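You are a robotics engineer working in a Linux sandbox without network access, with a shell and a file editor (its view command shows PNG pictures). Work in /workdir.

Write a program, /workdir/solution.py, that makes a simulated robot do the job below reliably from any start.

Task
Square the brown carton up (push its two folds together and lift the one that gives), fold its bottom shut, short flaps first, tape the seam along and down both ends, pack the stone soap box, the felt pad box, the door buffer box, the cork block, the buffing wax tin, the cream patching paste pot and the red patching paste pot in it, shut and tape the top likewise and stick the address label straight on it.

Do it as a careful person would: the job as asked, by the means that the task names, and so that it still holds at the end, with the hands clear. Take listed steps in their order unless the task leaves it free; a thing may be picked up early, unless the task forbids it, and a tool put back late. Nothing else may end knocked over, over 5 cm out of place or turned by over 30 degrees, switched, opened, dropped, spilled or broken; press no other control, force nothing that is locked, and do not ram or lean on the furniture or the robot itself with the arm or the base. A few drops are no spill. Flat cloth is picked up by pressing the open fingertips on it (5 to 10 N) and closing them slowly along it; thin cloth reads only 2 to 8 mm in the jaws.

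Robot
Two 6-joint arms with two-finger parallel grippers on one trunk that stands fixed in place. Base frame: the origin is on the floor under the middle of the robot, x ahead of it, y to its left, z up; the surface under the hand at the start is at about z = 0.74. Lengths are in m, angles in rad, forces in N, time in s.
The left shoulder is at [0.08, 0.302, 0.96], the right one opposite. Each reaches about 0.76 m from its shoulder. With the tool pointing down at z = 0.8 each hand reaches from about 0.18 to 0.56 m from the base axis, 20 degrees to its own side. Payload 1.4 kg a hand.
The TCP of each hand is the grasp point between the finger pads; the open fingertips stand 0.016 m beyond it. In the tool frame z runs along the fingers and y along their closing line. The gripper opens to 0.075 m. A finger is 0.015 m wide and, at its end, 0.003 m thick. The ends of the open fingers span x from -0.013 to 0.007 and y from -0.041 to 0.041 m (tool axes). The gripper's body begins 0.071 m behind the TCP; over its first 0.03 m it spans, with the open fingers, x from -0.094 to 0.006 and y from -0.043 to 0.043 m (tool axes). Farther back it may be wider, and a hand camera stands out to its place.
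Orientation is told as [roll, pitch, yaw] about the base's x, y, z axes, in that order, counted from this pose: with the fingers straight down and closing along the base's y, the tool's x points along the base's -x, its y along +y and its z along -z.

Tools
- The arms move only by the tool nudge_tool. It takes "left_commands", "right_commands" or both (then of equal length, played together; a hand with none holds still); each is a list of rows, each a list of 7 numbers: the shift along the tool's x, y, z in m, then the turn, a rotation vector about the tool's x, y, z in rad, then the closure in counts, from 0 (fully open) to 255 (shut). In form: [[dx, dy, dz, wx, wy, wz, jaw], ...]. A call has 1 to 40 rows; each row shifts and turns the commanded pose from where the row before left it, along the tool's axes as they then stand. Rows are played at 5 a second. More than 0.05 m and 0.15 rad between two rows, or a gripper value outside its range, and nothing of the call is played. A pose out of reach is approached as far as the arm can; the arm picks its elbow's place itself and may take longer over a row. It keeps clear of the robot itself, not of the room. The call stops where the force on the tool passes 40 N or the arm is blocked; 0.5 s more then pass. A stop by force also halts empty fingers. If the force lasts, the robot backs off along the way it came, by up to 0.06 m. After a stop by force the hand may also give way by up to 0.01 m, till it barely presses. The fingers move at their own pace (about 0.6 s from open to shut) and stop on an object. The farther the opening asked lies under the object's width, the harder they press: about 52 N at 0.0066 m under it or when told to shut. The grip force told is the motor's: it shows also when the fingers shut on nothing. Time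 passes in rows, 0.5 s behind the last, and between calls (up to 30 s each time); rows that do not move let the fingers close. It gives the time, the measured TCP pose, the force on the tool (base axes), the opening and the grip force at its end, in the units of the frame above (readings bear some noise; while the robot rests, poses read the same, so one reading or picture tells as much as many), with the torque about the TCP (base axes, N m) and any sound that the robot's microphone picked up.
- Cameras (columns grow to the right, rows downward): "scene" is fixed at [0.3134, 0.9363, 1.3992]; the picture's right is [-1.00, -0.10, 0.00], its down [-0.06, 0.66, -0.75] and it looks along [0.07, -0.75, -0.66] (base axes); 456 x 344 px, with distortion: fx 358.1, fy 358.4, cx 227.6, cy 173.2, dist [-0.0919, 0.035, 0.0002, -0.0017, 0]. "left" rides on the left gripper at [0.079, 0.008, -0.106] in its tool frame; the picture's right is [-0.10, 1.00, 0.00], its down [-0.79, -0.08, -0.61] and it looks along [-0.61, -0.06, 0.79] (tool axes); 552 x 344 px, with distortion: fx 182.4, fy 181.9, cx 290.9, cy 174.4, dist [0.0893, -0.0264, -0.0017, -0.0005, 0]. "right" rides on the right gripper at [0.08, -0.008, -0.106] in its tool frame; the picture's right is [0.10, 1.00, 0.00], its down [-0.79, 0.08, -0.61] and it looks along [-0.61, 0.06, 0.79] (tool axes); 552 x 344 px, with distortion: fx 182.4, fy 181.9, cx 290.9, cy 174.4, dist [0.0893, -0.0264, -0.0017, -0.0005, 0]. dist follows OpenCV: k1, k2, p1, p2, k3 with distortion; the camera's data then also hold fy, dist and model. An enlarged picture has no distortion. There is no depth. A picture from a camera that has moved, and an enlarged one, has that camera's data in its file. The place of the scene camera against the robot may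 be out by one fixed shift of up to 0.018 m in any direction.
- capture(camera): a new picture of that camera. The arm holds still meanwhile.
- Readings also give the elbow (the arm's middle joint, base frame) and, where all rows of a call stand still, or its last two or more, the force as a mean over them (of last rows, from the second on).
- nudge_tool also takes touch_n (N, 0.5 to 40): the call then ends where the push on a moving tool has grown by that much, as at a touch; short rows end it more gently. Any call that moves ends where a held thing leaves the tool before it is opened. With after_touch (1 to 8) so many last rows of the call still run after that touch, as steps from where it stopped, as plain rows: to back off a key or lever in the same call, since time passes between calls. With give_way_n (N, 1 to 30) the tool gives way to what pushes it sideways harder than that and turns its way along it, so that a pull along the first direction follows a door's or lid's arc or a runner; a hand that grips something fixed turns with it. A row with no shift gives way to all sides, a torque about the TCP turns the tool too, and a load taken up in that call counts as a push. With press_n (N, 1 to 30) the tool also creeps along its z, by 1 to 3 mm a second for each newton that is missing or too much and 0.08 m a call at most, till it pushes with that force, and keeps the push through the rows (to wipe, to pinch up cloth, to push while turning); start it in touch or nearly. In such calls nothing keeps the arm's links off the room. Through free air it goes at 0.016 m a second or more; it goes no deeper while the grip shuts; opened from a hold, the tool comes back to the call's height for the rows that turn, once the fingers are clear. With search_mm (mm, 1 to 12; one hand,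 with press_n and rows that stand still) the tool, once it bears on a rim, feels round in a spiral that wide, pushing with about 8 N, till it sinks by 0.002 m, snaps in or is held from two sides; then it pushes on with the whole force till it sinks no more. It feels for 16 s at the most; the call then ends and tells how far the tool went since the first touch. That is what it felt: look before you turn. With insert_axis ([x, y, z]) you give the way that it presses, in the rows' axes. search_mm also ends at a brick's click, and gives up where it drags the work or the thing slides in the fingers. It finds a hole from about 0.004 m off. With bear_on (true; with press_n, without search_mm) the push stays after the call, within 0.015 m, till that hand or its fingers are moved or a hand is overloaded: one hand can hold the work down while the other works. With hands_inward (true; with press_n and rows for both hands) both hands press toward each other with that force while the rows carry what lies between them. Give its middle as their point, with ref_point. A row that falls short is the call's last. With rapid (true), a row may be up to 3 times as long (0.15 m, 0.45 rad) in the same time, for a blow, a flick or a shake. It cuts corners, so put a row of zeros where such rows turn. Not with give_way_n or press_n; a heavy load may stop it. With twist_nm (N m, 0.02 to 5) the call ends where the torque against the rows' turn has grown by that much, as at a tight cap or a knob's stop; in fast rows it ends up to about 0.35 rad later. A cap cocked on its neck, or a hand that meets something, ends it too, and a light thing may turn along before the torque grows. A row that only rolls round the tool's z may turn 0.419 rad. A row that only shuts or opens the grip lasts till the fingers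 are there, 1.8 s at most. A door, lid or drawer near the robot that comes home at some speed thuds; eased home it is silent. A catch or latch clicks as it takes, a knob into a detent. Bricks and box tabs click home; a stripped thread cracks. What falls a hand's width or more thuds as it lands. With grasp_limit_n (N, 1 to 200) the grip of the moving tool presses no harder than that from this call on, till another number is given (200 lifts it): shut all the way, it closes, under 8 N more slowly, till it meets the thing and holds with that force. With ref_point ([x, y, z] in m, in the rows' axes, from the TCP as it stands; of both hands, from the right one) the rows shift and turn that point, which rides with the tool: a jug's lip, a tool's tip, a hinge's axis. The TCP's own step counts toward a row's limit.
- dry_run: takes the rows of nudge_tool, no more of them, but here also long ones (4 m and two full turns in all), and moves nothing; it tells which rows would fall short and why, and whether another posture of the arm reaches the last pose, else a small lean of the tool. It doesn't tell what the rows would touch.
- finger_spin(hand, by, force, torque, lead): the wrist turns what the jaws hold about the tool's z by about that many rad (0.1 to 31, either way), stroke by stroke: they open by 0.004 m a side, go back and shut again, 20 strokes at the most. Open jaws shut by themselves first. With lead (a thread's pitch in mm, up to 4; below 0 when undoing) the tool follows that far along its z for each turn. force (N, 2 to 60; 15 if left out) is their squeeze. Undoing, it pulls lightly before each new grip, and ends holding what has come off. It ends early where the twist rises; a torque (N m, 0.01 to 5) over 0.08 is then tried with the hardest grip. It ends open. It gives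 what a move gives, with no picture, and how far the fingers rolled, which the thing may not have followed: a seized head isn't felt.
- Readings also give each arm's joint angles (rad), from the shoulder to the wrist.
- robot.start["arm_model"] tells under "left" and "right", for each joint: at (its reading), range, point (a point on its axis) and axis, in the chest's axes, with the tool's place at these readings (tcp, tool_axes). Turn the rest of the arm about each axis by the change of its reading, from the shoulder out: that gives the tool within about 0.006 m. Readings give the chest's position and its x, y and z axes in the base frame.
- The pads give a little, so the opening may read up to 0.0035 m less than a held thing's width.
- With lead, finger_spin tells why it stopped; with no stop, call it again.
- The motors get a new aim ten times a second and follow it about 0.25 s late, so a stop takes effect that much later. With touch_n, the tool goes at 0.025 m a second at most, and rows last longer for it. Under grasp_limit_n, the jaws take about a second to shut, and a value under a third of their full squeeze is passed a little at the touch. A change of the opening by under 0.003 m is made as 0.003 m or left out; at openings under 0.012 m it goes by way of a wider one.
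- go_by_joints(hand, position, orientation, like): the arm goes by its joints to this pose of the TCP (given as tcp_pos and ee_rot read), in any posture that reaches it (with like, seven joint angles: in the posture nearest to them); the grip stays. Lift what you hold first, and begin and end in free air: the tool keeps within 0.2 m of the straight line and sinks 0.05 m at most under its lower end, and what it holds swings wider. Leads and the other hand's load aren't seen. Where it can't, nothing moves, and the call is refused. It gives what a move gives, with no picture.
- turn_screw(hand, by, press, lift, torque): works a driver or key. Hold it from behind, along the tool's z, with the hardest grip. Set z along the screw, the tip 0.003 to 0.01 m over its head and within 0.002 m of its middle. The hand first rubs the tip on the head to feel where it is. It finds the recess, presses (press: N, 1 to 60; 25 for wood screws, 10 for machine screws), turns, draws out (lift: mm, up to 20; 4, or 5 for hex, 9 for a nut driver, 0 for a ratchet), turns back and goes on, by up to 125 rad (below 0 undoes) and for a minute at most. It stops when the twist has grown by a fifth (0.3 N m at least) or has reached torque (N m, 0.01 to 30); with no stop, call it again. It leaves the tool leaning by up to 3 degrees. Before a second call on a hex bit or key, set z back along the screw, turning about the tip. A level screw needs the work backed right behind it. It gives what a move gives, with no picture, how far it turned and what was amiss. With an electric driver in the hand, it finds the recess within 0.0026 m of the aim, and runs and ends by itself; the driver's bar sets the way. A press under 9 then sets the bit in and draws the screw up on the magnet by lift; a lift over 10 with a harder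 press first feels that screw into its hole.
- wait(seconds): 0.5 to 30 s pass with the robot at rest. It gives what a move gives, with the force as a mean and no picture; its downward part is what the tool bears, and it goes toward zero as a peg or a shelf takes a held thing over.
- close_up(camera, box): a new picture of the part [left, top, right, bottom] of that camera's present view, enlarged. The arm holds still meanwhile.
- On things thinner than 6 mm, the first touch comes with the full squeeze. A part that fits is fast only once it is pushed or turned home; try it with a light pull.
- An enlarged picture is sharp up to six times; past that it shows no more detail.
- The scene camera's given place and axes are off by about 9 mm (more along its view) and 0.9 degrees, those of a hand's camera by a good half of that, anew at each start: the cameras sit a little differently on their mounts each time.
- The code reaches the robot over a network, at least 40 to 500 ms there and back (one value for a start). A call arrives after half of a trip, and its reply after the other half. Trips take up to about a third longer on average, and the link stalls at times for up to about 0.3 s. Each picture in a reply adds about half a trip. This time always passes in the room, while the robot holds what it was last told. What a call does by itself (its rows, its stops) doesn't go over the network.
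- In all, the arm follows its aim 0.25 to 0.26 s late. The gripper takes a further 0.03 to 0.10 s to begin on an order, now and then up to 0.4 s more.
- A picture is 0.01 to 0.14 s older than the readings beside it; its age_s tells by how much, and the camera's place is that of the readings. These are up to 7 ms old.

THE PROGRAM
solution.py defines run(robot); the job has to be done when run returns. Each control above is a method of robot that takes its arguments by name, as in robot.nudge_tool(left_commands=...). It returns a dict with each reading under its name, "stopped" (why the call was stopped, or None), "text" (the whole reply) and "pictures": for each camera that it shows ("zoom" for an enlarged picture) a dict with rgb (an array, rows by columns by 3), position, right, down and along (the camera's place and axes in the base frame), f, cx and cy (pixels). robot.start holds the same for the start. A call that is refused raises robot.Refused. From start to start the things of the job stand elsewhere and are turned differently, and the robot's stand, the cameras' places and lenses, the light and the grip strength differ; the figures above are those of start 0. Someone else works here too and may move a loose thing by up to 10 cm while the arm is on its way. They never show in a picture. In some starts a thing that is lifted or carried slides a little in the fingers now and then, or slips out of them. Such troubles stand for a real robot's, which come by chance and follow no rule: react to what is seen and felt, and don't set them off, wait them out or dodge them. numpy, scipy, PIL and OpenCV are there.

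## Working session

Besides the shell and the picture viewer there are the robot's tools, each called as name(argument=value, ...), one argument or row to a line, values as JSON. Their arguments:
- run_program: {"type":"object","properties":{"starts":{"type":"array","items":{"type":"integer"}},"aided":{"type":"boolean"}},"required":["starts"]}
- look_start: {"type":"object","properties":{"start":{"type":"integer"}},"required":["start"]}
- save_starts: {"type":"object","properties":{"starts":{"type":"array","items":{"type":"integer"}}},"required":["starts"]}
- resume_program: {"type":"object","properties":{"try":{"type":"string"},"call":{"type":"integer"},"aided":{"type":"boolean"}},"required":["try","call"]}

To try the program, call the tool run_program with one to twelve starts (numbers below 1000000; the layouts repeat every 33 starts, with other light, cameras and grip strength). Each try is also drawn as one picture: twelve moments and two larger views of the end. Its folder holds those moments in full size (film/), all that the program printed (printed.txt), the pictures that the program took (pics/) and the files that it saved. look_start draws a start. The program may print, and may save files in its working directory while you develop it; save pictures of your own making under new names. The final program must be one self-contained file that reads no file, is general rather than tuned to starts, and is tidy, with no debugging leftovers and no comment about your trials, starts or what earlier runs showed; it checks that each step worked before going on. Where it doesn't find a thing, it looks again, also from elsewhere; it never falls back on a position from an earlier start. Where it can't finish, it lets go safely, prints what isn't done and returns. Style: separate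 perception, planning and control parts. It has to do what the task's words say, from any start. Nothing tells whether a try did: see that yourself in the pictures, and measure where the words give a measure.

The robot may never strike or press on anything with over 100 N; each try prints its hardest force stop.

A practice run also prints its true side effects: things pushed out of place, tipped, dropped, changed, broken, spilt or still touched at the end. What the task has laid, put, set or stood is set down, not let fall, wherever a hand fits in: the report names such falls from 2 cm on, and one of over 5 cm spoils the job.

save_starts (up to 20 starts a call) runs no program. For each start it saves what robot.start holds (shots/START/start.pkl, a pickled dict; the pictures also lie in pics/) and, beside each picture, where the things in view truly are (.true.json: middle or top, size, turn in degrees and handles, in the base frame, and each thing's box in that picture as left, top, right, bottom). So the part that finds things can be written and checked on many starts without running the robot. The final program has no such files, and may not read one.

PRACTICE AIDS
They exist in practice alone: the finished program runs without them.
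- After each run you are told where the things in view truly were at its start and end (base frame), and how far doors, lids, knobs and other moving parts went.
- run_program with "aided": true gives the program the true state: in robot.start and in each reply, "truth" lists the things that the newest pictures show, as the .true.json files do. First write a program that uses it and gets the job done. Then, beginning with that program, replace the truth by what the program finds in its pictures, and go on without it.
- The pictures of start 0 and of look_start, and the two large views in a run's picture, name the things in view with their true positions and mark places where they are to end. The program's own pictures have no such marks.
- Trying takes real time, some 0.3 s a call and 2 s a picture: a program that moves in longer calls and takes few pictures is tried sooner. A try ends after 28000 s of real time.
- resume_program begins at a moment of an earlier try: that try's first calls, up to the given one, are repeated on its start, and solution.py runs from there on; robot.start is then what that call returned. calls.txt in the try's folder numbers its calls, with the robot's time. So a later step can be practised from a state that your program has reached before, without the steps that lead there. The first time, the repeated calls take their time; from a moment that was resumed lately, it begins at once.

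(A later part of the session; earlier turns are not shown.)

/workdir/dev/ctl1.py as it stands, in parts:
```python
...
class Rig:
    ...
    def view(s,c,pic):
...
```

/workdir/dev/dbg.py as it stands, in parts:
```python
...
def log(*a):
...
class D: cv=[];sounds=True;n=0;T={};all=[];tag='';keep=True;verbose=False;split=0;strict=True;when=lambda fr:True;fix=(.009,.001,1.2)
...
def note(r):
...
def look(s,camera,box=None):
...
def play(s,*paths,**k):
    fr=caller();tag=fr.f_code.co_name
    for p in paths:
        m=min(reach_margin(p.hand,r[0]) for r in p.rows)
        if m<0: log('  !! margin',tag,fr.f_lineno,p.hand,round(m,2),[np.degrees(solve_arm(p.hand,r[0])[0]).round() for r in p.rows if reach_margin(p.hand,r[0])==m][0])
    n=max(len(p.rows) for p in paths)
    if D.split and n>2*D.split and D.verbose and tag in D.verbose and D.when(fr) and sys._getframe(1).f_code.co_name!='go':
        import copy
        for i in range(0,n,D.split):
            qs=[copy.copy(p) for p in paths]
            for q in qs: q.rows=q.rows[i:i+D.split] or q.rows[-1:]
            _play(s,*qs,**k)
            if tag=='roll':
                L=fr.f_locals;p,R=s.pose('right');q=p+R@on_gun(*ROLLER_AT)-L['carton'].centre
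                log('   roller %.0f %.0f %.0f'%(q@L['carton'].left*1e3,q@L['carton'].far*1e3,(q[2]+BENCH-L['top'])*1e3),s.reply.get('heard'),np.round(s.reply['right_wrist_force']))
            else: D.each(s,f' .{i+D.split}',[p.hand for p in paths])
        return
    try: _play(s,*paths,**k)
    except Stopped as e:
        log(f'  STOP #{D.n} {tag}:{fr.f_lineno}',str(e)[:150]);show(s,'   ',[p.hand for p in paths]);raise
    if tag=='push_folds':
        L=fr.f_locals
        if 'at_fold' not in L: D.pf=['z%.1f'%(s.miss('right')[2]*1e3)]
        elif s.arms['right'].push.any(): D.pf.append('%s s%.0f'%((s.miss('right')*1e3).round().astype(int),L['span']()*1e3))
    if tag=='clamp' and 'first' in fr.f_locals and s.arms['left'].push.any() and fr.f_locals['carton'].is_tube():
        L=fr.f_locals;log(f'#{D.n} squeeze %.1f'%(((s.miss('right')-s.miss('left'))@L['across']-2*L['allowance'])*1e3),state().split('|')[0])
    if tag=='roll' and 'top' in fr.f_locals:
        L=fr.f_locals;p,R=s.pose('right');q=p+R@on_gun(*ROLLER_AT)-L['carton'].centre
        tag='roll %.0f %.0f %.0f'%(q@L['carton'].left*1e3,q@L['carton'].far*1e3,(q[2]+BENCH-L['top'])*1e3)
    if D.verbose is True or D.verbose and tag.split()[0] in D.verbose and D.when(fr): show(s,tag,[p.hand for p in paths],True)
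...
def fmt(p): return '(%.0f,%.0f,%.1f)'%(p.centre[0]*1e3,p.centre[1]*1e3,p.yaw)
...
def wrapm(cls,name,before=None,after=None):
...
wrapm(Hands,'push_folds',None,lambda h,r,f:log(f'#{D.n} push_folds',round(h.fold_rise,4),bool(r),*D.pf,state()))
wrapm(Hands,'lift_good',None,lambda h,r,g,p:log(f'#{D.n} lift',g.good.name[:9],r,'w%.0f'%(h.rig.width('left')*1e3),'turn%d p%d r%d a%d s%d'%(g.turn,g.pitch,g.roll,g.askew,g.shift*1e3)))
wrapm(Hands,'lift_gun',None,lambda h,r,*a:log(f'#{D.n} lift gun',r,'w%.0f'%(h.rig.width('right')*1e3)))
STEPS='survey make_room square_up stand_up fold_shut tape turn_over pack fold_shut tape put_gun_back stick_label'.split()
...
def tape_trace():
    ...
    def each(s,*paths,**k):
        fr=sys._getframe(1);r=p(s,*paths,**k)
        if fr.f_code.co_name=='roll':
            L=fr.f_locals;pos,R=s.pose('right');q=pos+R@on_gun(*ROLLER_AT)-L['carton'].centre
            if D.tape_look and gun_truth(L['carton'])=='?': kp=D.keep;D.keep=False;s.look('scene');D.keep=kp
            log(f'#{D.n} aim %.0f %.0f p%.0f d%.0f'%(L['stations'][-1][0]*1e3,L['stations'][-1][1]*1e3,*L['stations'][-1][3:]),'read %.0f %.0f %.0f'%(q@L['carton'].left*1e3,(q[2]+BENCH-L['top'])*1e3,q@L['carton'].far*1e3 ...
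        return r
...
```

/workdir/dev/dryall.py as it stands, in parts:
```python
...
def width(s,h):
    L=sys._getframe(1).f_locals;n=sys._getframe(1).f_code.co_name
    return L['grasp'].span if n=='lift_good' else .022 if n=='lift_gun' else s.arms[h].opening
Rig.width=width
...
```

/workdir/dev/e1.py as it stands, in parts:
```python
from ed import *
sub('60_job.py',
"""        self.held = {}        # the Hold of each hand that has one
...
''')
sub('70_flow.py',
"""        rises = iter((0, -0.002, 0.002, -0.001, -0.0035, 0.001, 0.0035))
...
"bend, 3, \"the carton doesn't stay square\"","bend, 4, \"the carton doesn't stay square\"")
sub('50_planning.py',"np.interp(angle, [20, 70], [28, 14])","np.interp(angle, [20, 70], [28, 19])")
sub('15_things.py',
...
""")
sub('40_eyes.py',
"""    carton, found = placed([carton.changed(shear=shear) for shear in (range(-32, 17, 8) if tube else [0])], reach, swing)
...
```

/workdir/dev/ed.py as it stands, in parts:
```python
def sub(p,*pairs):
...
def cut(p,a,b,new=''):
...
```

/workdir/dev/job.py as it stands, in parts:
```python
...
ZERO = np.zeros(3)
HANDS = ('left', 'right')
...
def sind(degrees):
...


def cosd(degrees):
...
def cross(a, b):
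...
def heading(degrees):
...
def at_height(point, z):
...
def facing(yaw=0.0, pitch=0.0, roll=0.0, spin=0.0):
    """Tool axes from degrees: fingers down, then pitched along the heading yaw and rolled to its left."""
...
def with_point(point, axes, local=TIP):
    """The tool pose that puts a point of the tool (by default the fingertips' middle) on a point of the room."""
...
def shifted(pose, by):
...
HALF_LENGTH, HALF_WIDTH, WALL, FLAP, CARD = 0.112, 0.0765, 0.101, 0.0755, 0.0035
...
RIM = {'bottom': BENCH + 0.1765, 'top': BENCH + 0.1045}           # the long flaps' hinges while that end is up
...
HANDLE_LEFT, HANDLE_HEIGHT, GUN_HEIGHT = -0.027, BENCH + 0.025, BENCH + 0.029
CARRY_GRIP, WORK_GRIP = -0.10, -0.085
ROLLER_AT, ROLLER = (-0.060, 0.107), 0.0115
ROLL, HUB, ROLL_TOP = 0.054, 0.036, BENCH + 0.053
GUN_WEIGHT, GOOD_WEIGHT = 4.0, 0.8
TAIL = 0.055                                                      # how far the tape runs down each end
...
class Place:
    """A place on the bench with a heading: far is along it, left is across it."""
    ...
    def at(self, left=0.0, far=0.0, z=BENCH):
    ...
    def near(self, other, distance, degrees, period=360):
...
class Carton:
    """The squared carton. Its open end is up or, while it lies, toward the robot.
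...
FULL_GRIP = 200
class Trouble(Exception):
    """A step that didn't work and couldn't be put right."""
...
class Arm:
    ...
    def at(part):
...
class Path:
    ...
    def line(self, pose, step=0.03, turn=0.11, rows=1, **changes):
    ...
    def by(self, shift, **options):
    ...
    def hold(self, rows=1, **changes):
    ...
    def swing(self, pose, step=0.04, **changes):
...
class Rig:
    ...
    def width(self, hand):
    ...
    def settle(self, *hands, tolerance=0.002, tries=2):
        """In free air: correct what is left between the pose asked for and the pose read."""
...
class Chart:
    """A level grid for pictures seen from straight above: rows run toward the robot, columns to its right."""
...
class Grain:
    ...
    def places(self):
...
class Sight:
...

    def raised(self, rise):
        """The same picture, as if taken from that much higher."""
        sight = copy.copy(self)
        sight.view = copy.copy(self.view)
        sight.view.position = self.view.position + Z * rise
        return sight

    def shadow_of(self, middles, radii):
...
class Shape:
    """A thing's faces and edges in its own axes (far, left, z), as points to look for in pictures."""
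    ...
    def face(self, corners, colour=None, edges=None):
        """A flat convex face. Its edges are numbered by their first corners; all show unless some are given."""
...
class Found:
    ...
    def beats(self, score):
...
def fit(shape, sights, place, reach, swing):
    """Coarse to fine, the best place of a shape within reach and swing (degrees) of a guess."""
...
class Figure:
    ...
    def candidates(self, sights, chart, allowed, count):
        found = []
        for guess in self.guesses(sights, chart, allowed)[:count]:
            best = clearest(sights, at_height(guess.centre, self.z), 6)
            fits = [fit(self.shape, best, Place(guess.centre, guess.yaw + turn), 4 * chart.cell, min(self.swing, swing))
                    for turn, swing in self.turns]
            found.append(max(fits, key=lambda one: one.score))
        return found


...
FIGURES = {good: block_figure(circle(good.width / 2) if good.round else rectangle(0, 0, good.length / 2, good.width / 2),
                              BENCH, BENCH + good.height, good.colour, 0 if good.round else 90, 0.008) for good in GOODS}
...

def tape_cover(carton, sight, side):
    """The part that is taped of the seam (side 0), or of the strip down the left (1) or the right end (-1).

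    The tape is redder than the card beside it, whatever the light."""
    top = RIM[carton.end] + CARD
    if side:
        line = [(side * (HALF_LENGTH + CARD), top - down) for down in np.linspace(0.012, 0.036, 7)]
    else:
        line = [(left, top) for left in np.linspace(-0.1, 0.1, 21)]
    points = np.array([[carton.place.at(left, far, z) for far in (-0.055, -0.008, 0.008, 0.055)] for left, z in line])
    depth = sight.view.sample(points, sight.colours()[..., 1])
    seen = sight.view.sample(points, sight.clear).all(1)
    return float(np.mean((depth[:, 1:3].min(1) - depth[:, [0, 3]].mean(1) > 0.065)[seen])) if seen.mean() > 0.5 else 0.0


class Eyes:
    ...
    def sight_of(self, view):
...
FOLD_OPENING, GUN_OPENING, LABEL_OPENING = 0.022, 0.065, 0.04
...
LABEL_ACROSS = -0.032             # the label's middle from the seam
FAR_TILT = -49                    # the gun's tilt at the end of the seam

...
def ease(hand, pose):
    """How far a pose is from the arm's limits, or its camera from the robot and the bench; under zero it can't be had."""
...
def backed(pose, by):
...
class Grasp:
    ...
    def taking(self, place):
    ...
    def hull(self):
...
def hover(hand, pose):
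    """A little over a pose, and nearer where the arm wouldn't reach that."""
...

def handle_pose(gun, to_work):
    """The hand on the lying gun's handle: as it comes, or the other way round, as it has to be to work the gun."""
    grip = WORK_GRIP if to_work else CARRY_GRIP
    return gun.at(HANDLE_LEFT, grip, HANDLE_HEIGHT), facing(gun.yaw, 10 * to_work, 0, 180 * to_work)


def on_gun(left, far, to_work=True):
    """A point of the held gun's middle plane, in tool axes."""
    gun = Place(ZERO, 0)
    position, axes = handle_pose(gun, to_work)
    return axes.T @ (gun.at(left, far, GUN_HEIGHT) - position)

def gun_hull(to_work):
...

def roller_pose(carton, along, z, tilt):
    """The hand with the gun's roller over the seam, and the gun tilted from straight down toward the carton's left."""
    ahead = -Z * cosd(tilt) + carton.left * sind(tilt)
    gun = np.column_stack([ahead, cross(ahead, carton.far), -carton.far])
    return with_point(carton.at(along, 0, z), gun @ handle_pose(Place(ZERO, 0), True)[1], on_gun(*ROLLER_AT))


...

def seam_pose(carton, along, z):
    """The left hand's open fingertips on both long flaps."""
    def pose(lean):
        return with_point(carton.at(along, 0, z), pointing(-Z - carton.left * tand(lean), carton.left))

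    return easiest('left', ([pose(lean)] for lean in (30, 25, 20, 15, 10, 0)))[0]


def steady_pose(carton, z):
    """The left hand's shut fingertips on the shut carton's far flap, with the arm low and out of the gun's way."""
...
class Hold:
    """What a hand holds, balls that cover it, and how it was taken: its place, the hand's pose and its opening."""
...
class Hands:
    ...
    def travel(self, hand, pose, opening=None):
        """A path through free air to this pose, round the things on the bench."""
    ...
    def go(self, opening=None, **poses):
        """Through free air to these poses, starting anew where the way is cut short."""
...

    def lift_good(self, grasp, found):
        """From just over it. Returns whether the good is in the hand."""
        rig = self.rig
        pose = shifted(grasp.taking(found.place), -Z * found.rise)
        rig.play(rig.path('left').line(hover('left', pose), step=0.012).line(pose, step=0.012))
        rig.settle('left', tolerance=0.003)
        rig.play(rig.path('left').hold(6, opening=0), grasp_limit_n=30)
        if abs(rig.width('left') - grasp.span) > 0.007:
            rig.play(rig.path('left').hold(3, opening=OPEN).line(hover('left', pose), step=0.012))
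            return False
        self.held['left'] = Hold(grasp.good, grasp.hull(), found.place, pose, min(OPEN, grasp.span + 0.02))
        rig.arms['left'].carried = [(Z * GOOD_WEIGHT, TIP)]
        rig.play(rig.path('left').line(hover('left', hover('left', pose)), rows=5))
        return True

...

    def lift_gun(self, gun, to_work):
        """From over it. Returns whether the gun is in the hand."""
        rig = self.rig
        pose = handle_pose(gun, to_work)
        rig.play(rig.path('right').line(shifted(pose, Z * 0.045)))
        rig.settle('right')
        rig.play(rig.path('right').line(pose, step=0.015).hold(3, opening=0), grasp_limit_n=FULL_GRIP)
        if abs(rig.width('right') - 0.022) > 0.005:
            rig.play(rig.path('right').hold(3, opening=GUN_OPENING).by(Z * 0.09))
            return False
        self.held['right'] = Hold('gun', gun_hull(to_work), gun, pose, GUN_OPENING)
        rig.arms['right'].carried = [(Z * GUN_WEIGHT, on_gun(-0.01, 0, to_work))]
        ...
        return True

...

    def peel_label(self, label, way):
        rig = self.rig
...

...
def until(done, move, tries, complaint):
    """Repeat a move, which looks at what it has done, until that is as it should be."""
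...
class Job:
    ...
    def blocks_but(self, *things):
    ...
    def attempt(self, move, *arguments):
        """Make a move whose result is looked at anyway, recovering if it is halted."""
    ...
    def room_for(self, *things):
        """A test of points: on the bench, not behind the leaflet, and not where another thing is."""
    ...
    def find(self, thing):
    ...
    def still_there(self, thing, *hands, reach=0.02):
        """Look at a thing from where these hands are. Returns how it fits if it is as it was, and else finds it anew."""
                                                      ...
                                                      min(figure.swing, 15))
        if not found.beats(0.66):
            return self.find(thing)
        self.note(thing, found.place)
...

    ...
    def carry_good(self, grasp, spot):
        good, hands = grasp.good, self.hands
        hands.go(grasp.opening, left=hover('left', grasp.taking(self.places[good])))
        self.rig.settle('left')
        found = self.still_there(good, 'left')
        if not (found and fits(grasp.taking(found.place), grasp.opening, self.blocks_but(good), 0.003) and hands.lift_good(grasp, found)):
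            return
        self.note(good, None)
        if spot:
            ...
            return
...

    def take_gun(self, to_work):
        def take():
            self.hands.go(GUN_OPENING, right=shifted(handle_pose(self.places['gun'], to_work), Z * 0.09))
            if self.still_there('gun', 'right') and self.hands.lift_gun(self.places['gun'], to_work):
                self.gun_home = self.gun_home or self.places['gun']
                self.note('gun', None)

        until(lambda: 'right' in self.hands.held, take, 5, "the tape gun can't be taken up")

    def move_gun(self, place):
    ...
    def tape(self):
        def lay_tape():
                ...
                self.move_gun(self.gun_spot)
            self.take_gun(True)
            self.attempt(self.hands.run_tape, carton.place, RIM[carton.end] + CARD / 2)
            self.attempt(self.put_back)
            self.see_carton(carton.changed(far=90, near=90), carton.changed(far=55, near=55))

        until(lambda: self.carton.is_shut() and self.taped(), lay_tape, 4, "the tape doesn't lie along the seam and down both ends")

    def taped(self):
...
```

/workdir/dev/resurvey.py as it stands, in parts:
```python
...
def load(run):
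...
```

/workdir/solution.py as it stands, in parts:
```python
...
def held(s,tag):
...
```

```bash
cd /workdir/dev; PYTHONPATH=. python3 - <<'E'
from ed import *
sub('40_eyes.py','''    def raised(self, rise):
        """The same picture, as if taken from that much higher."""
        sight = copy.copy(self)
        sight.view = copy.copy(self.view)
        sight.view.position = self.view.position + Z * rise
        return sight
''','''    def taken_from(self, tool):
        """The same picture, as if the hand had been at this pose."""
        sight, turn = copy.copy(self), tool[1] @ self.view.tool[1].T
        sight.view = view = copy.copy(self.view)
        view.tool, view.position, view.axes = tool, tool[0] + turn @ (view.position - view.tool[0]), turn @ view.axes
        return sight

    def raised(self, rise):
        return self.taken_from(shifted(self.view.tool, Z * rise))
''','''            found.append(max(fits, key=lambda one: one.score))''','''            found.append(max(fits, key=lambda one: one.score * one.in_view))''',
'''def tape_cover(''','''def gun_seat(first, sight):
    """How far the held gun has slid out along its handle since the first picture, and how many degrees it has drooped."""
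    gun, roll = Place(ZERO, 0), Shape(0.004)
    for radius in (ROLL, HUB):
        roll.face([at_height(heading(turn) * radius, ROLL_TOP) for turn in range(0, 360, 5)])

    def best(picture, rises, droops):
        fits = [(fit(roll, [picture.taken_from(handle_pose(gun, True, (0, droop))).raised(rise)], gun, 0.028, 0), rise, droop)
                for rise in rises for droop in droops]
        return max(fits, key=lambda one: one[0].edges)

    before, rise, _ = best(first, np.arange(-8, 9) / 1000, [0])
    after, _, droop = best(sight, [rise], range(-8, 15))
    return np.array([(after.place.centre - before.place.centre) @ gun.far, droop])


def tape_cover(''')
sub('50_planning.py','''def handle_pose(gun, to_work):
    """The hand on the lying gun's handle: as it comes, or the other way round, as it has to be to work the gun."""
    grip = WORK_GRIP if to_work else CARRY_GRIP
    return gun.at(HANDLE_LEFT, grip, HANDLE_HEIGHT), facing(gun.yaw, 10 * to_work, 0, 180 * to_work)


def on_gun(left, far, to_work=True):
    """A point of the held gun's middle plane, in tool axes."""
    gun = Place(ZERO, 0)
    position, axes = handle_pose(gun, to_work)
''','''def handle_pose(gun, to_work, seat=(0, 0)):
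    """The hand on the lying gun's handle: as it comes, or the other way round, as it has to be to work the gun.

    seat is how far the gun has slid out along its handle, and how many degrees it droops in the fingers."""
    grip = (WORK_GRIP if to_work else CARRY_GRIP) - seat[0]
    return gun.at(HANDLE_LEFT, grip, HANDLE_HEIGHT), facing(gun.yaw, 10 * to_work + seat[1], 0, 180 * to_work)


def on_gun(left, far, to_work, seat=(0, 0)):
    """A point of the held gun's middle plane, in tool axes."""
    gun = Place(ZERO, 0)
    position, axes = handle_pose(gun, to_work, seat)
''')
cut('50_planning.py','def roller_pose(','def seam_pose(','''class Seam:
    """The hand's poses that have the gun's roller on a carton's seam, or in line with it.

    along is toward the carton's left, height is over its top, and tilt is the gun's from straight down toward that left."""

    def __init__(self, carton, seat):
        self.carton, self.top = carton.place, RIM[carton.end] + CARD / 2
        self.roller, self.grip = on_gun(*ROLLER_AT, True, seat), handle_pose(Place(ZERO, 0), True, seat)[1]

    def pose(self, along, height, tilt):
        ahead = -Z * cosd(tilt) + self.carton.left * sind(tilt)
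        gun = np.column_stack([ahead, cross(ahead, self.carton.far), -self.carton.far])
        return with_point(self.carton.at(along, 0, self.top + height), gun @ self.grip, self.roller)

    def roller_at(self, pose):
        """The roller's along and height with the hand at this pose."""
        roller = pose[0] + pose[1] @ self.roller
        return (roller - self.carton.centre) @ self.carton.left, roller[2] - self.top

    def wall_tilt(self):
        """Down the wall that the tape ends on: as great as the arm allows, to keep the blade off that wall."""
        return next((tilt for tilt in (-58, -55, -52) if ease('right', self.pose(0.135, -TAIL, tilt)) > 0.03), FAR_TILT)


''')
sub('50_planning.py','FAR_TILT = -49 ','SEAM_END = HALF_LENGTH + CARD / 2 + ROLLER      # where the roller is on an end wall\nFAR_TILT = -49 ')
cut('60_job.py','    def lift_gun(','    def peel_label(','''    def grip_gun(self, gun, to_work):
        """From over it. Returns whether the gun is in the hand."""
        rig = self.rig
        pose = handle_pose(gun, to_work)
        rig.play(rig.path('right').line(shifted(pose, Z * 0.045)))
        rig.settle('right')
        rig.play(rig.path('right').line(pose, step=0.015).hold(3, opening=0), grasp_limit_n=FULL_GRIP)
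        if abs(rig.width('right') - 0.022) > 0.005:
            rig.play(rig.path('right').hold(3, opening=GUN_OPENING).by(Z * 0.09))
            return False
        self.held['right'] = Hold('gun', gun_hull(to_work), gun, pose, GUN_OPENING)
        return True

    def lift_gun(self, to_work):
        self.rig.arms['right'].carried = [(Z * GUN_WEIGHT, on_gun(-0.01, 0, to_work))]
        self.rig.play(self.rig.path('right').by(Z * 0.04, rows=5))

    def ready_gun(self, seam):
        """The gun's roller beside the right wall, and the left hand over the long flaps."""
        rig = self.rig
        if seam.roller_at(rig.arms['right'].goal)[0] < -0.25:
            self.go(right=seam.pose(-0.2, 0.035, 5))
        rig.play(self.travel('left', seam_pose(seam.carton, 0.07, seam.top + 0.07), 0.05),
                 self.travel('right', seam.pose(-SEAM_END - 0.03, -TAIL, 0)))
        rig.settle(*HANDS)

    def run_tape(self, seam):
        """Up the right wall, along the seam and down the left wall.

        The tape only sticks where the roller bears on it, so the left hand holds the flaps down and the carton still."""
        rig, carton, top = self.rig, seam.carton, seam.top
        rig.arms['right'].push_point = seam.roller

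        def roll(*stations):
            """Through stations (along, height, tilt, push along, push down). Returns where the roller is."""
            path = rig.path('right')
            for *station, push, down in stations:
                path.line(seam.pose(*station), step=0.008, turn=0.06, push=carton.left * push - Z * down)
            rig.play(path)
            return seam.roller_at(rig.pose('right'))

        rig.play(rig.path('left').line(seam_pose(carton, 0.07, top + 0.04)).line(seam_pose(carton, 0.07, top), rows=8, push=-Z * 14))
        wall, _ = roll(*[(-SEAM_END, -TAIL, 0, push, 0) for push in (0, 3, 6)])
        wall, _ = roll((wall, -0.014, 0, 6, 0), (wall, -0.008, 0, 3, 0), (wall, -0.004, 0, 0.5, 0))
        _, level = roll((wall, 0.014, 0, 0, 0), (wall + 0.02, 0.015, 0, 0, 0), (wall + 0.02, ROLLER, 0, 0, 4),
                        (wall + 0.022, ROLLER, 0, 0.5, 8))
        _, level = roll((wall + 0.05, level, 0, 1, 9), (-0.03, level, 0, 1, 10))
        steady = steady_pose(carton, top)
        rig.play(rig.path('left').hold(3, push=ZERO).line(backed(rig.arms['left'].goal, 0.04), opening=0)
                 .swing(shifted(steady, Z * 0.04)).line(steady, rows=4).hold(5, push=-Z * 20))
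        wall, tilt = wall + 2 * SEAM_END, seam.wall_tilt()
        _, level = roll((0.03, level, -18, 0.5, 9), (wall - 0.04, level, FAR_TILT, 0.5, 8))
        roll((wall - 0.024, level, FAR_TILT, 0, 7))
        roll((wall - 0.024, level, FAR_TILT, 0, 2), (wall - 0.024, level, FAR_TILT, 0, 0), (wall, level, tilt, 0, 0),
             (wall + 0.002, level - 0.02, tilt, 0, 1))
        wall, _ = roll((wall, level - 0.02, tilt, -3, 1), (wall, level - 0.02, tilt, -6, 1))
        roll((wall, level - ROLLER - TAIL, tilt, -6, 1))
        roll((wall, level - ROLLER - TAIL, tilt, -2, 0), (wall + 0.01, level - ROLLER - TAIL, tilt, 0, 0))
        rig.play(rig.path('right').line(seam.pose(wall + 0.01, 0.05, -15), step=0.015).line(seam.pose(0, 0.08, 0)))
        rig.play(rig.path('left').hold(3, push=ZERO).by(Z * 0.03).line(backed(shifted(steady, Z * 0.03), 0.06)),
                 rig.path('right').line(seam.pose(-0.15, 0.09, 5)))

''')
sub('60_job.py','''        if seam.roller_at(rig.arms['right'].goal)[0] < -0.25:
            self.go(right=seam.pose(-0.2, 0.035, 5))
''','','''    def lift_good(self, grasp, found):
        """From just over it. Returns whether the good is in the hand."""
        rig = self.rig
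        pose = shifted(grasp.taking(found.place), -Z * found.rise)
''','''    def lift_good(self, grasp, place, rise):
        """From just over it, with the hand that much higher than it reads. Returns whether the good is in the hand."""
        rig = self.rig
        pose = shifted(grasp.taking(place), -Z * rise)
''','grasp.hull(), found.place, pose','grasp.hull(), place, pose')
sub('70_flow.py','''        hands.go(grasp.opening, left=hover('left', grasp.taking(self.places[good])))
        self.rig.settle('left')
        found = self.still_there(good, 'left')
        if not (found and fits(grasp.taking(found.place), grasp.opening, self.blocks_but(good), 0.003) and hands.lift_good(grasp, found)):
            return
''','''        place, rise, low = self.places[good], 0.0, grasp.pitch > 42
        if low:                              # there the camera will be too low to make the good out, so it looks beforehand
            self.find(good)
            if not self.places[good].near(place, 0.015, 15):
                return
            self.note(good, place)
        hands.go(grasp.opening, left=hover('left', grasp.taking(place)))
        self.rig.settle('left')
        if not low:
            found = self.still_there(good, 'left')
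            if not (found and fits(grasp.taking(found.place), grasp.opening, self.blocks_but(good), 0.003)):
                return
            place, rise = found.place, found.rise
        if not hands.lift_good(grasp, place, rise):
            return self.find(good)
''','''        def take():
            self.hands.go(GUN_OPENING, right=shifted(handle_pose(self.places['gun'], to_work), Z * 0.09))
            if self.still_there('gun', 'right') and self.hands.lift_gun(self.places['gun'], to_work):
                self.gun_home = self.gun_home or self.places['gun']
                self.note('gun', None)

        until(lambda: 'right' in self.hands.held, take, 5, "the tape gun can't be taken up")
''','''        """Returns a picture of it in the hand, from before it was lifted."""
        for _ in range(5):
            self.hands.go(GUN_OPENING, right=shifted(handle_pose(self.places['gun'], to_work), Z * 0.09))
            if self.still_there('gun', 'right') and self.hands.grip_gun(self.places['gun'], to_work):
                self.gun_home = self.gun_home or self.places['gun']
                self.note('gun', None)
                sight = self.eyes.look('right')
                self.hands.lift_gun(to_work)
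                return sight
        raise Trouble("the tape gun can't be taken up")
''','''            self.take_gun(True)
            self.attempt(self.hands.run_tape, carton.place, RIM[carton.end] + CARD / 2)
''','''            self.attempt(self.work_gun)
''','''lay_tape, 4, "the tape doesn't lie along the seam and down both ends")
''','''lay_tape, 7, "the tape doesn't lie along the seam and down both ends")

    def work_gun(self):
        """Run the gun over the carton, allowing for how it shifts in the fingers on the way there, unless that is too much."""
        first, seat = self.take_gun(True), np.zeros(2)
        self.hands.go(right=Seam(self.carton, seat).pose(-0.2, 0.035, 5))
        for _ in range(4):
            self.hands.ready_gun(Seam(self.carton, seat))
            aimed, seat = seat, gun_seat(first, self.eyes.look('right'))
            if all(abs(seat - aimed) < (0.004, 1.5)):
                return self.hands.run_tape(Seam(self.carton, aimed))
            if any(abs(seat) > (0.022, 9)):
                break
''','''        if not found.beats(0.66):
            return self.find(thing)''','''        if not found.beats(0.87 if thing == 'gun' else 0.66):
            return self.find(thing)''')
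s=open('dbg.py').read()
s=s.replace("L=fr.f_locals;p,R=s.pose('right');q=p+R@on_gun(*ROLLER_AT)-L['carton'].centre","L=fr.f_locals;p,R=s.pose('right');q=p+R@L['seam'].roller-L['carton'].centre;L['top']=L['seam'].top")
s=s.replace("if tag=='roll' and 'top' in fr.f_locals:","if tag=='roll' and 'seam' in fr.f_locals:")
s=s.replace("q=pos+R@on_gun(*ROLLER_AT)-L['carton'].centre","q=pos+R@L['seam'].roller-L['carton'].centre;L['top']=L['seam'].top")
s=s.replace("lambda h,r,g,p:log(f'#{D.n} lift',g.good","lambda h,r,g,*p:log(f'#{D.n} lift',g.good").replace("wrapm(Hands,'lift_gun'","wrapm(Hands,'grip_gun'")
s+='''
_gs=job.gun_seat
def gs(a,b):
    r=_gs(a,b);log(f'#{D.n} seat %.1f %d'%(r[0]*1e3,r[1]));return r
job.gun_seat=gs
'''
open('dbg.py','w').write(s)
s=open('dryall.py').read().replace("n=='lift_gun'","n=='grip_gun'");open('dryall.py','w').write(s)
E
python3 build.py; grep -h "still gun" ../runs/0[89]*/log.txt ../runs/1*/log.txt | awk '{print $4}' | cut -d/ -f1 | sort -n | uniq -c | head -20 | tr '\n' ' '; cat dryall.py; grep -n "def near" -A5 ../src/10_geometry.py
cat > t_s2.py <<'E'
import pickle
from job import *
import dbg
j=pickle.load(open('../runs/115_start85/ck_04.pkl','rb'))[0]
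del j.places['gun']
for n in ('280_r_search','286_r_still_th','298_r_still_th'):
    s=j.eyes.sight_of(pickle.load(open(f'../runs/115_start85/v/{n}.pkl','rb'))[0])
    for f in FIGURES['gun'].candidates([s],Chart((0.18, 0.86),(-0.75, 0.25), 0.004),j.room_for('gun'),3)[:1]: print(n,dbg.fmt(f.place),f.score,f.in_view)
for end in('bottom','top'):
  for seat in((0,0),(0,5),(0,9),(0,-5),(.02,0),(.02,9)):
    for d in ((0,0,0),(.01,-.005,5)):
        p=j.stations.tape[end];S=Seam(Carton(Place(p.centre+[d[0],d[1],0],p.yaw+d[2]),end,False),seat)
        print(end,seat,d,S.wall_tilt(),[round(ease('right',S.pose(*a)),2) for a in((-.2,.035,5),(-.155,-.055,0),(-.125,.015,0),(.03,.012,-18),(.1,.012,-49),(.135,-.055,S.wall_tilt()),(.135,.05,-15))])
E
python3 t_s2.py | sed 's/np.float64//g'
```

```text
      1 0.70       1 0.71       1 0.75       1 0.76       1 0.78       2 0.93       1 0.94       3 0.95      10 0.96       3 0.97       3 0.98       2 0.99       7 1.00       4 1.01       2 1.02       3 1.03       4 1.04       2 1.05       3 1.06       2 1.07 from dbg_old import *
from s_tape import full,body
from s_gun import world
from s_d2 import goods
from lay import layout
import copy,collections
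BOARD={0:(.677,.025,-5),1:(.729,.078,0),2:(.735,.099,-1.3),3:(.728,-.159,.3),4:(.709,.064,1.6),5:(.719,.075,-2.8),6:(.626,-.13,11.2),7:(.769,.103,2.7),8:(.746,-.039,5.1),9:(.73,-.088,.9),10:(.82,.085,2)}
RIG=pickle.load(open('/workdir/runs/083_start33/ck_survey.pkl','rb'))[0].rig
class W: rows=0;bad=None;job=None;width=0
def dplay(s,*paths,**k):
    fr=sys._getframe(1)
    while fr.f_code.co_name in('go','attempt','<listcomp>','<lambda>'): free=True;fr=fr.f_back
    free=sys._getframe(1).f_code.co_name=='go' and fr.f_code.co_name!='see_carton'
    n=max(len(p.rows) for p in paths);hh=bd=cl=9;W.rows+=n+4;H=W.job.hands;who=''
    for i in range(n):
        for p in paths:
            a=s.arms[p.hand];a.goal,a.opening,a.push=p.rows[min(i,len(p.rows)-1)]
        if i%2 and i<n-1: continue
        hull={h:np.vstack([hand_hull(s.arms[h].opening),H.held[h].hull if h in H.held else np.zeros((0,4))]) for h in HANDS}
        b=[full(h,s.arms[h].goal,hull[h]) for h in HANDS]
        hh=min(hh,(cdist(b[0][0],b[1][0])-b[0][1][:,None]-b[1][1]).min());bd=min(bd,*[body(m[:-2],r[:-2]) for m,r in b])
        for h,(m,r) in zip(HANDS,b):
            if h in [p.hand for p in paths]:
                for nm,B in H.blocks.items():
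                    if free and 0<i<n-1 or nm=='board' or (nm in GOODS and fr.f_code.co_name not in('lift_good','set_down','put_in','carry_good')) or (nm in('gun','label') and fr.f_code.co_name not in('lift_gun','take','peel_label','set_down')):
                        d=(B.distances(m)-r).min()
                        if d<cl: cl,who=d,str(nm)[:8]
    m=min(reach_margin(p.hand,r[0]) for p in paths for r in p.rows);key=f'{fr.f_code.co_name}:{fr.f_lineno}'
    q3=min(np.degrees(solve_arm(p.hand,r[0])[0][2]) for p in paths for r in p.rows)/1000
    for nm,v,lim in(('q3',q3,.033),('reach',m,.03),('hands',hh,.012),('body',bd,.005),('hit '+who,cl,-.002)):
        if v<lim: W.bad[key+' '+nm]=min(W.bad.get(key+' '+nm,9),round(float(v),3))
Rig.play=dplay;Rig.pose=lambda s,h:s.arms[h].goal;Rig.wait=lambda s,t:setattr(W,'rows',W.rows+5*t)
def width(s,h):
    L=sys._getframe(1).f_locals;n=sys._getframe(1).f_code.co_name
    return L['grasp'].span if n=='lift_good' else .022 if n=='grip_gun' else s.arms[h].opening
Rig.width=width
def st(s,t,*a,**k):
    f=F();f.place=s.places[t];return f
Job.still_there=st
Job.search=lambda s,t:print('  search',t) or True
job.in_slot=lambda *a:True
Job.label_lies=lambda s,a,d,g:d<.04
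job.fit=lambda *a:F()
class E:
    look=lambda *a:None
job.tape_cover=lambda *a:1
class F: score=edges=1;rise=0;beats=lambda *a:False
job.fit_carton=lambda c,*a:(c,F)
def dry(s,stop=None):
    L,gun,bench=world(s);_,c,a=layout(s)
    if not c[:2].any(): c,a=np.array([.5,.09,.74]),-28
    j=Job.__new__(Job);j.rig=copy.deepcopy(RIG);j.hands=Hands(j.rig);j.places={};j.carton=j.gun_spot=j.gun_home=None;j.rig.robot=None;bench=Bench(bench.centre,bench.yaw);j.eyes=E();j.bench=bench;W.job=j;W.bad={};W.rows=0
    for h in HANDS: j.rig.arms[h].goal=REST[h];j.rig.arms[h].push=ZERO
    b=BOARD.get(s)
    if b: j.hands.blocks['board']=Board(Place(b[:2],b[2]))
    j.stations=Stations(bench,j.hands.blocks['board'].front if b else 9)
    for t,p in {**goods(s),'gun':gun,'label':L,'flat':Place(c,a).moved(-FLAT_WALL)}.items(): j.note(t,p)
    t=time.time();o=''
    for g in GOODS:
        if g not in j.places: j.note(g,Place([.5,.6-.07*len(o)],0));o+='?'
    try:
        for f in(j.make_room,j.square_up,j.stand_up,j.fold_shut,j.tape,j.turn_over,j.pack,j.fold_shut,j.tape,j.put_gun_back,j.stick_label,lambda:j.hands.go(**ASIDE)):
            f()
            if f.__name__==stop: break
    except Trouble as e: o+=' TROUBLE '+str(e)
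    return j,o+' %ds cpu%.0f'%(W.rows/5,time.time()-t)
if __name__=='__main__':
    seen={}
    for s in map(int,sys.argv[1:]):
        j,o=dry(s);new={k:v for k,v in W.bad.items() if k not in seen or v<seen[k]-.004};seen.update(new)
        print(s,o,fmt(j.gun_spot) if getattr(j,'gun_spot',0) else '',new,flush=True)
280_r_search (371,-367,77.2) 1.190005439793472 1.0
286_r_still_th (371,-372,77.4) 1.148531560648527 0.7349397590361446
298_r_still_th (372,-372,76.6) 1.1823127591231244 0.7469879518072289
bottom (0, 0) (0, 0, 0) -58 [0.42, 0.77, 0.82, 1.03, 0.91, (0.4), 1.2]
bottom (0, 0) (0.01, -0.005, 5) -58 [0.12, 0.68, 0.72, 1.03, 0.84, (0.43), 1.15]
bottom (0, 5) (0, 0, 0) -58 [0.22, 0.8, 0.85, 1.13, 0.84, (0.4), 1.28]
bottom (0, 5) (0.01, -0.005, 5) -58 [-0.08, 0.71, 0.68, 1.12, 0.92, (0.43), 1.26]
bottom (0, 9) (0, 0, 0) -58 [0.06, 0.83, 0.76, 1.21, 0.78, (0.42), 1.21]
bottom (0, 9) (0.01, -0.005, 5) -58 [-0.24, 0.73, 0.52, 1.2, 0.89, (0.44), 1.23]
bottom (0, -5) (0, 0, 0) -58 [0.61, 0.75, 0.8, 0.94, 0.88, (0.42), 1.1]
bottom (0, -5) (0.01, -0.005, 5) -58 [0.31, 0.66, 0.7, 0.94, 0.77, (0.47), 1.05]
bottom (0.02, 0) (0, 0, 0) -58 [0.29, 0.77, 0.82, 1.1, 0.88, (0.43), 1.29]
bottom (0.02, 0) (0.01, -0.005, 5) -58 [-0.0, 0.68, 0.72, 1.1, 0.9, (0.46), 1.24]
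bottom (0.02, 9) (0, 0, 0) -58 [-0.08, 0.83, 0.62, 1.29, 0.75, (0.51), 1.04]
bottom (0.02, 9) (0.01, -0.005, 5) -58 [-0.37, 0.62, 0.39, 1.28, 0.85, (0.52), 1.14]
top (0, 0) (0, 0, 0) -58 [0.7, 0.82, 0.87, 0.8, (0.72), (0.1), 0.97]
top (0, 0) (0.01, -0.005, 5) -58 [0.61, 0.73, 0.77, 0.8, 0.73, (0.16), 0.91]
top (0, 5) (0, 0, 0) -55 [0.72, 0.85, 0.9, 0.89, (0.7), (0.03), 1.07]
top (0, 5) (0.01, -0.005, 5) -58 [0.43, 0.76, 0.8, 0.88, (0.76), (0.05), 1.0]
top (0, 9) (0, 0, 0) -49 [0.6, 0.87, 0.92, 0.96, (0.7), (0.07), 1.15]
top (0, 9) (0.01, -0.005, 5) -52 [0.28, 0.79, 0.83, 0.95, (0.75), (0.06), 1.09]
top (0, -5) (0, 0, 0) -58 [0.69, 0.79, 0.86, 0.73, 0.66, (0.22), 0.88]
top (0, -5) (0.01, -0.005, 5) -58 [0.61, 0.7, 0.75, 0.72, 0.63, 0.25, 0.82]
top (0.02, 0) (0, 0, 0) -52 [0.7, 0.82, 0.87, 0.86, (0.73), (0.07), 1.04]
top (0.02, 0) (0.01, -0.005, 5) -55 [0.51, 0.73, 0.77, 0.85, (0.79), (0.07), 0.98]
top (0.02, 9) (0, 0, 0) -49 [0.48, 0.87, 0.92, 1.02, 0.71, (0.06), 1.18]
top (0.02, 9) (0.01, -0.005, 5) -49 [0.17, 0.79, 0.83, 1.01, (0.79), (0.09), 1.16]
```

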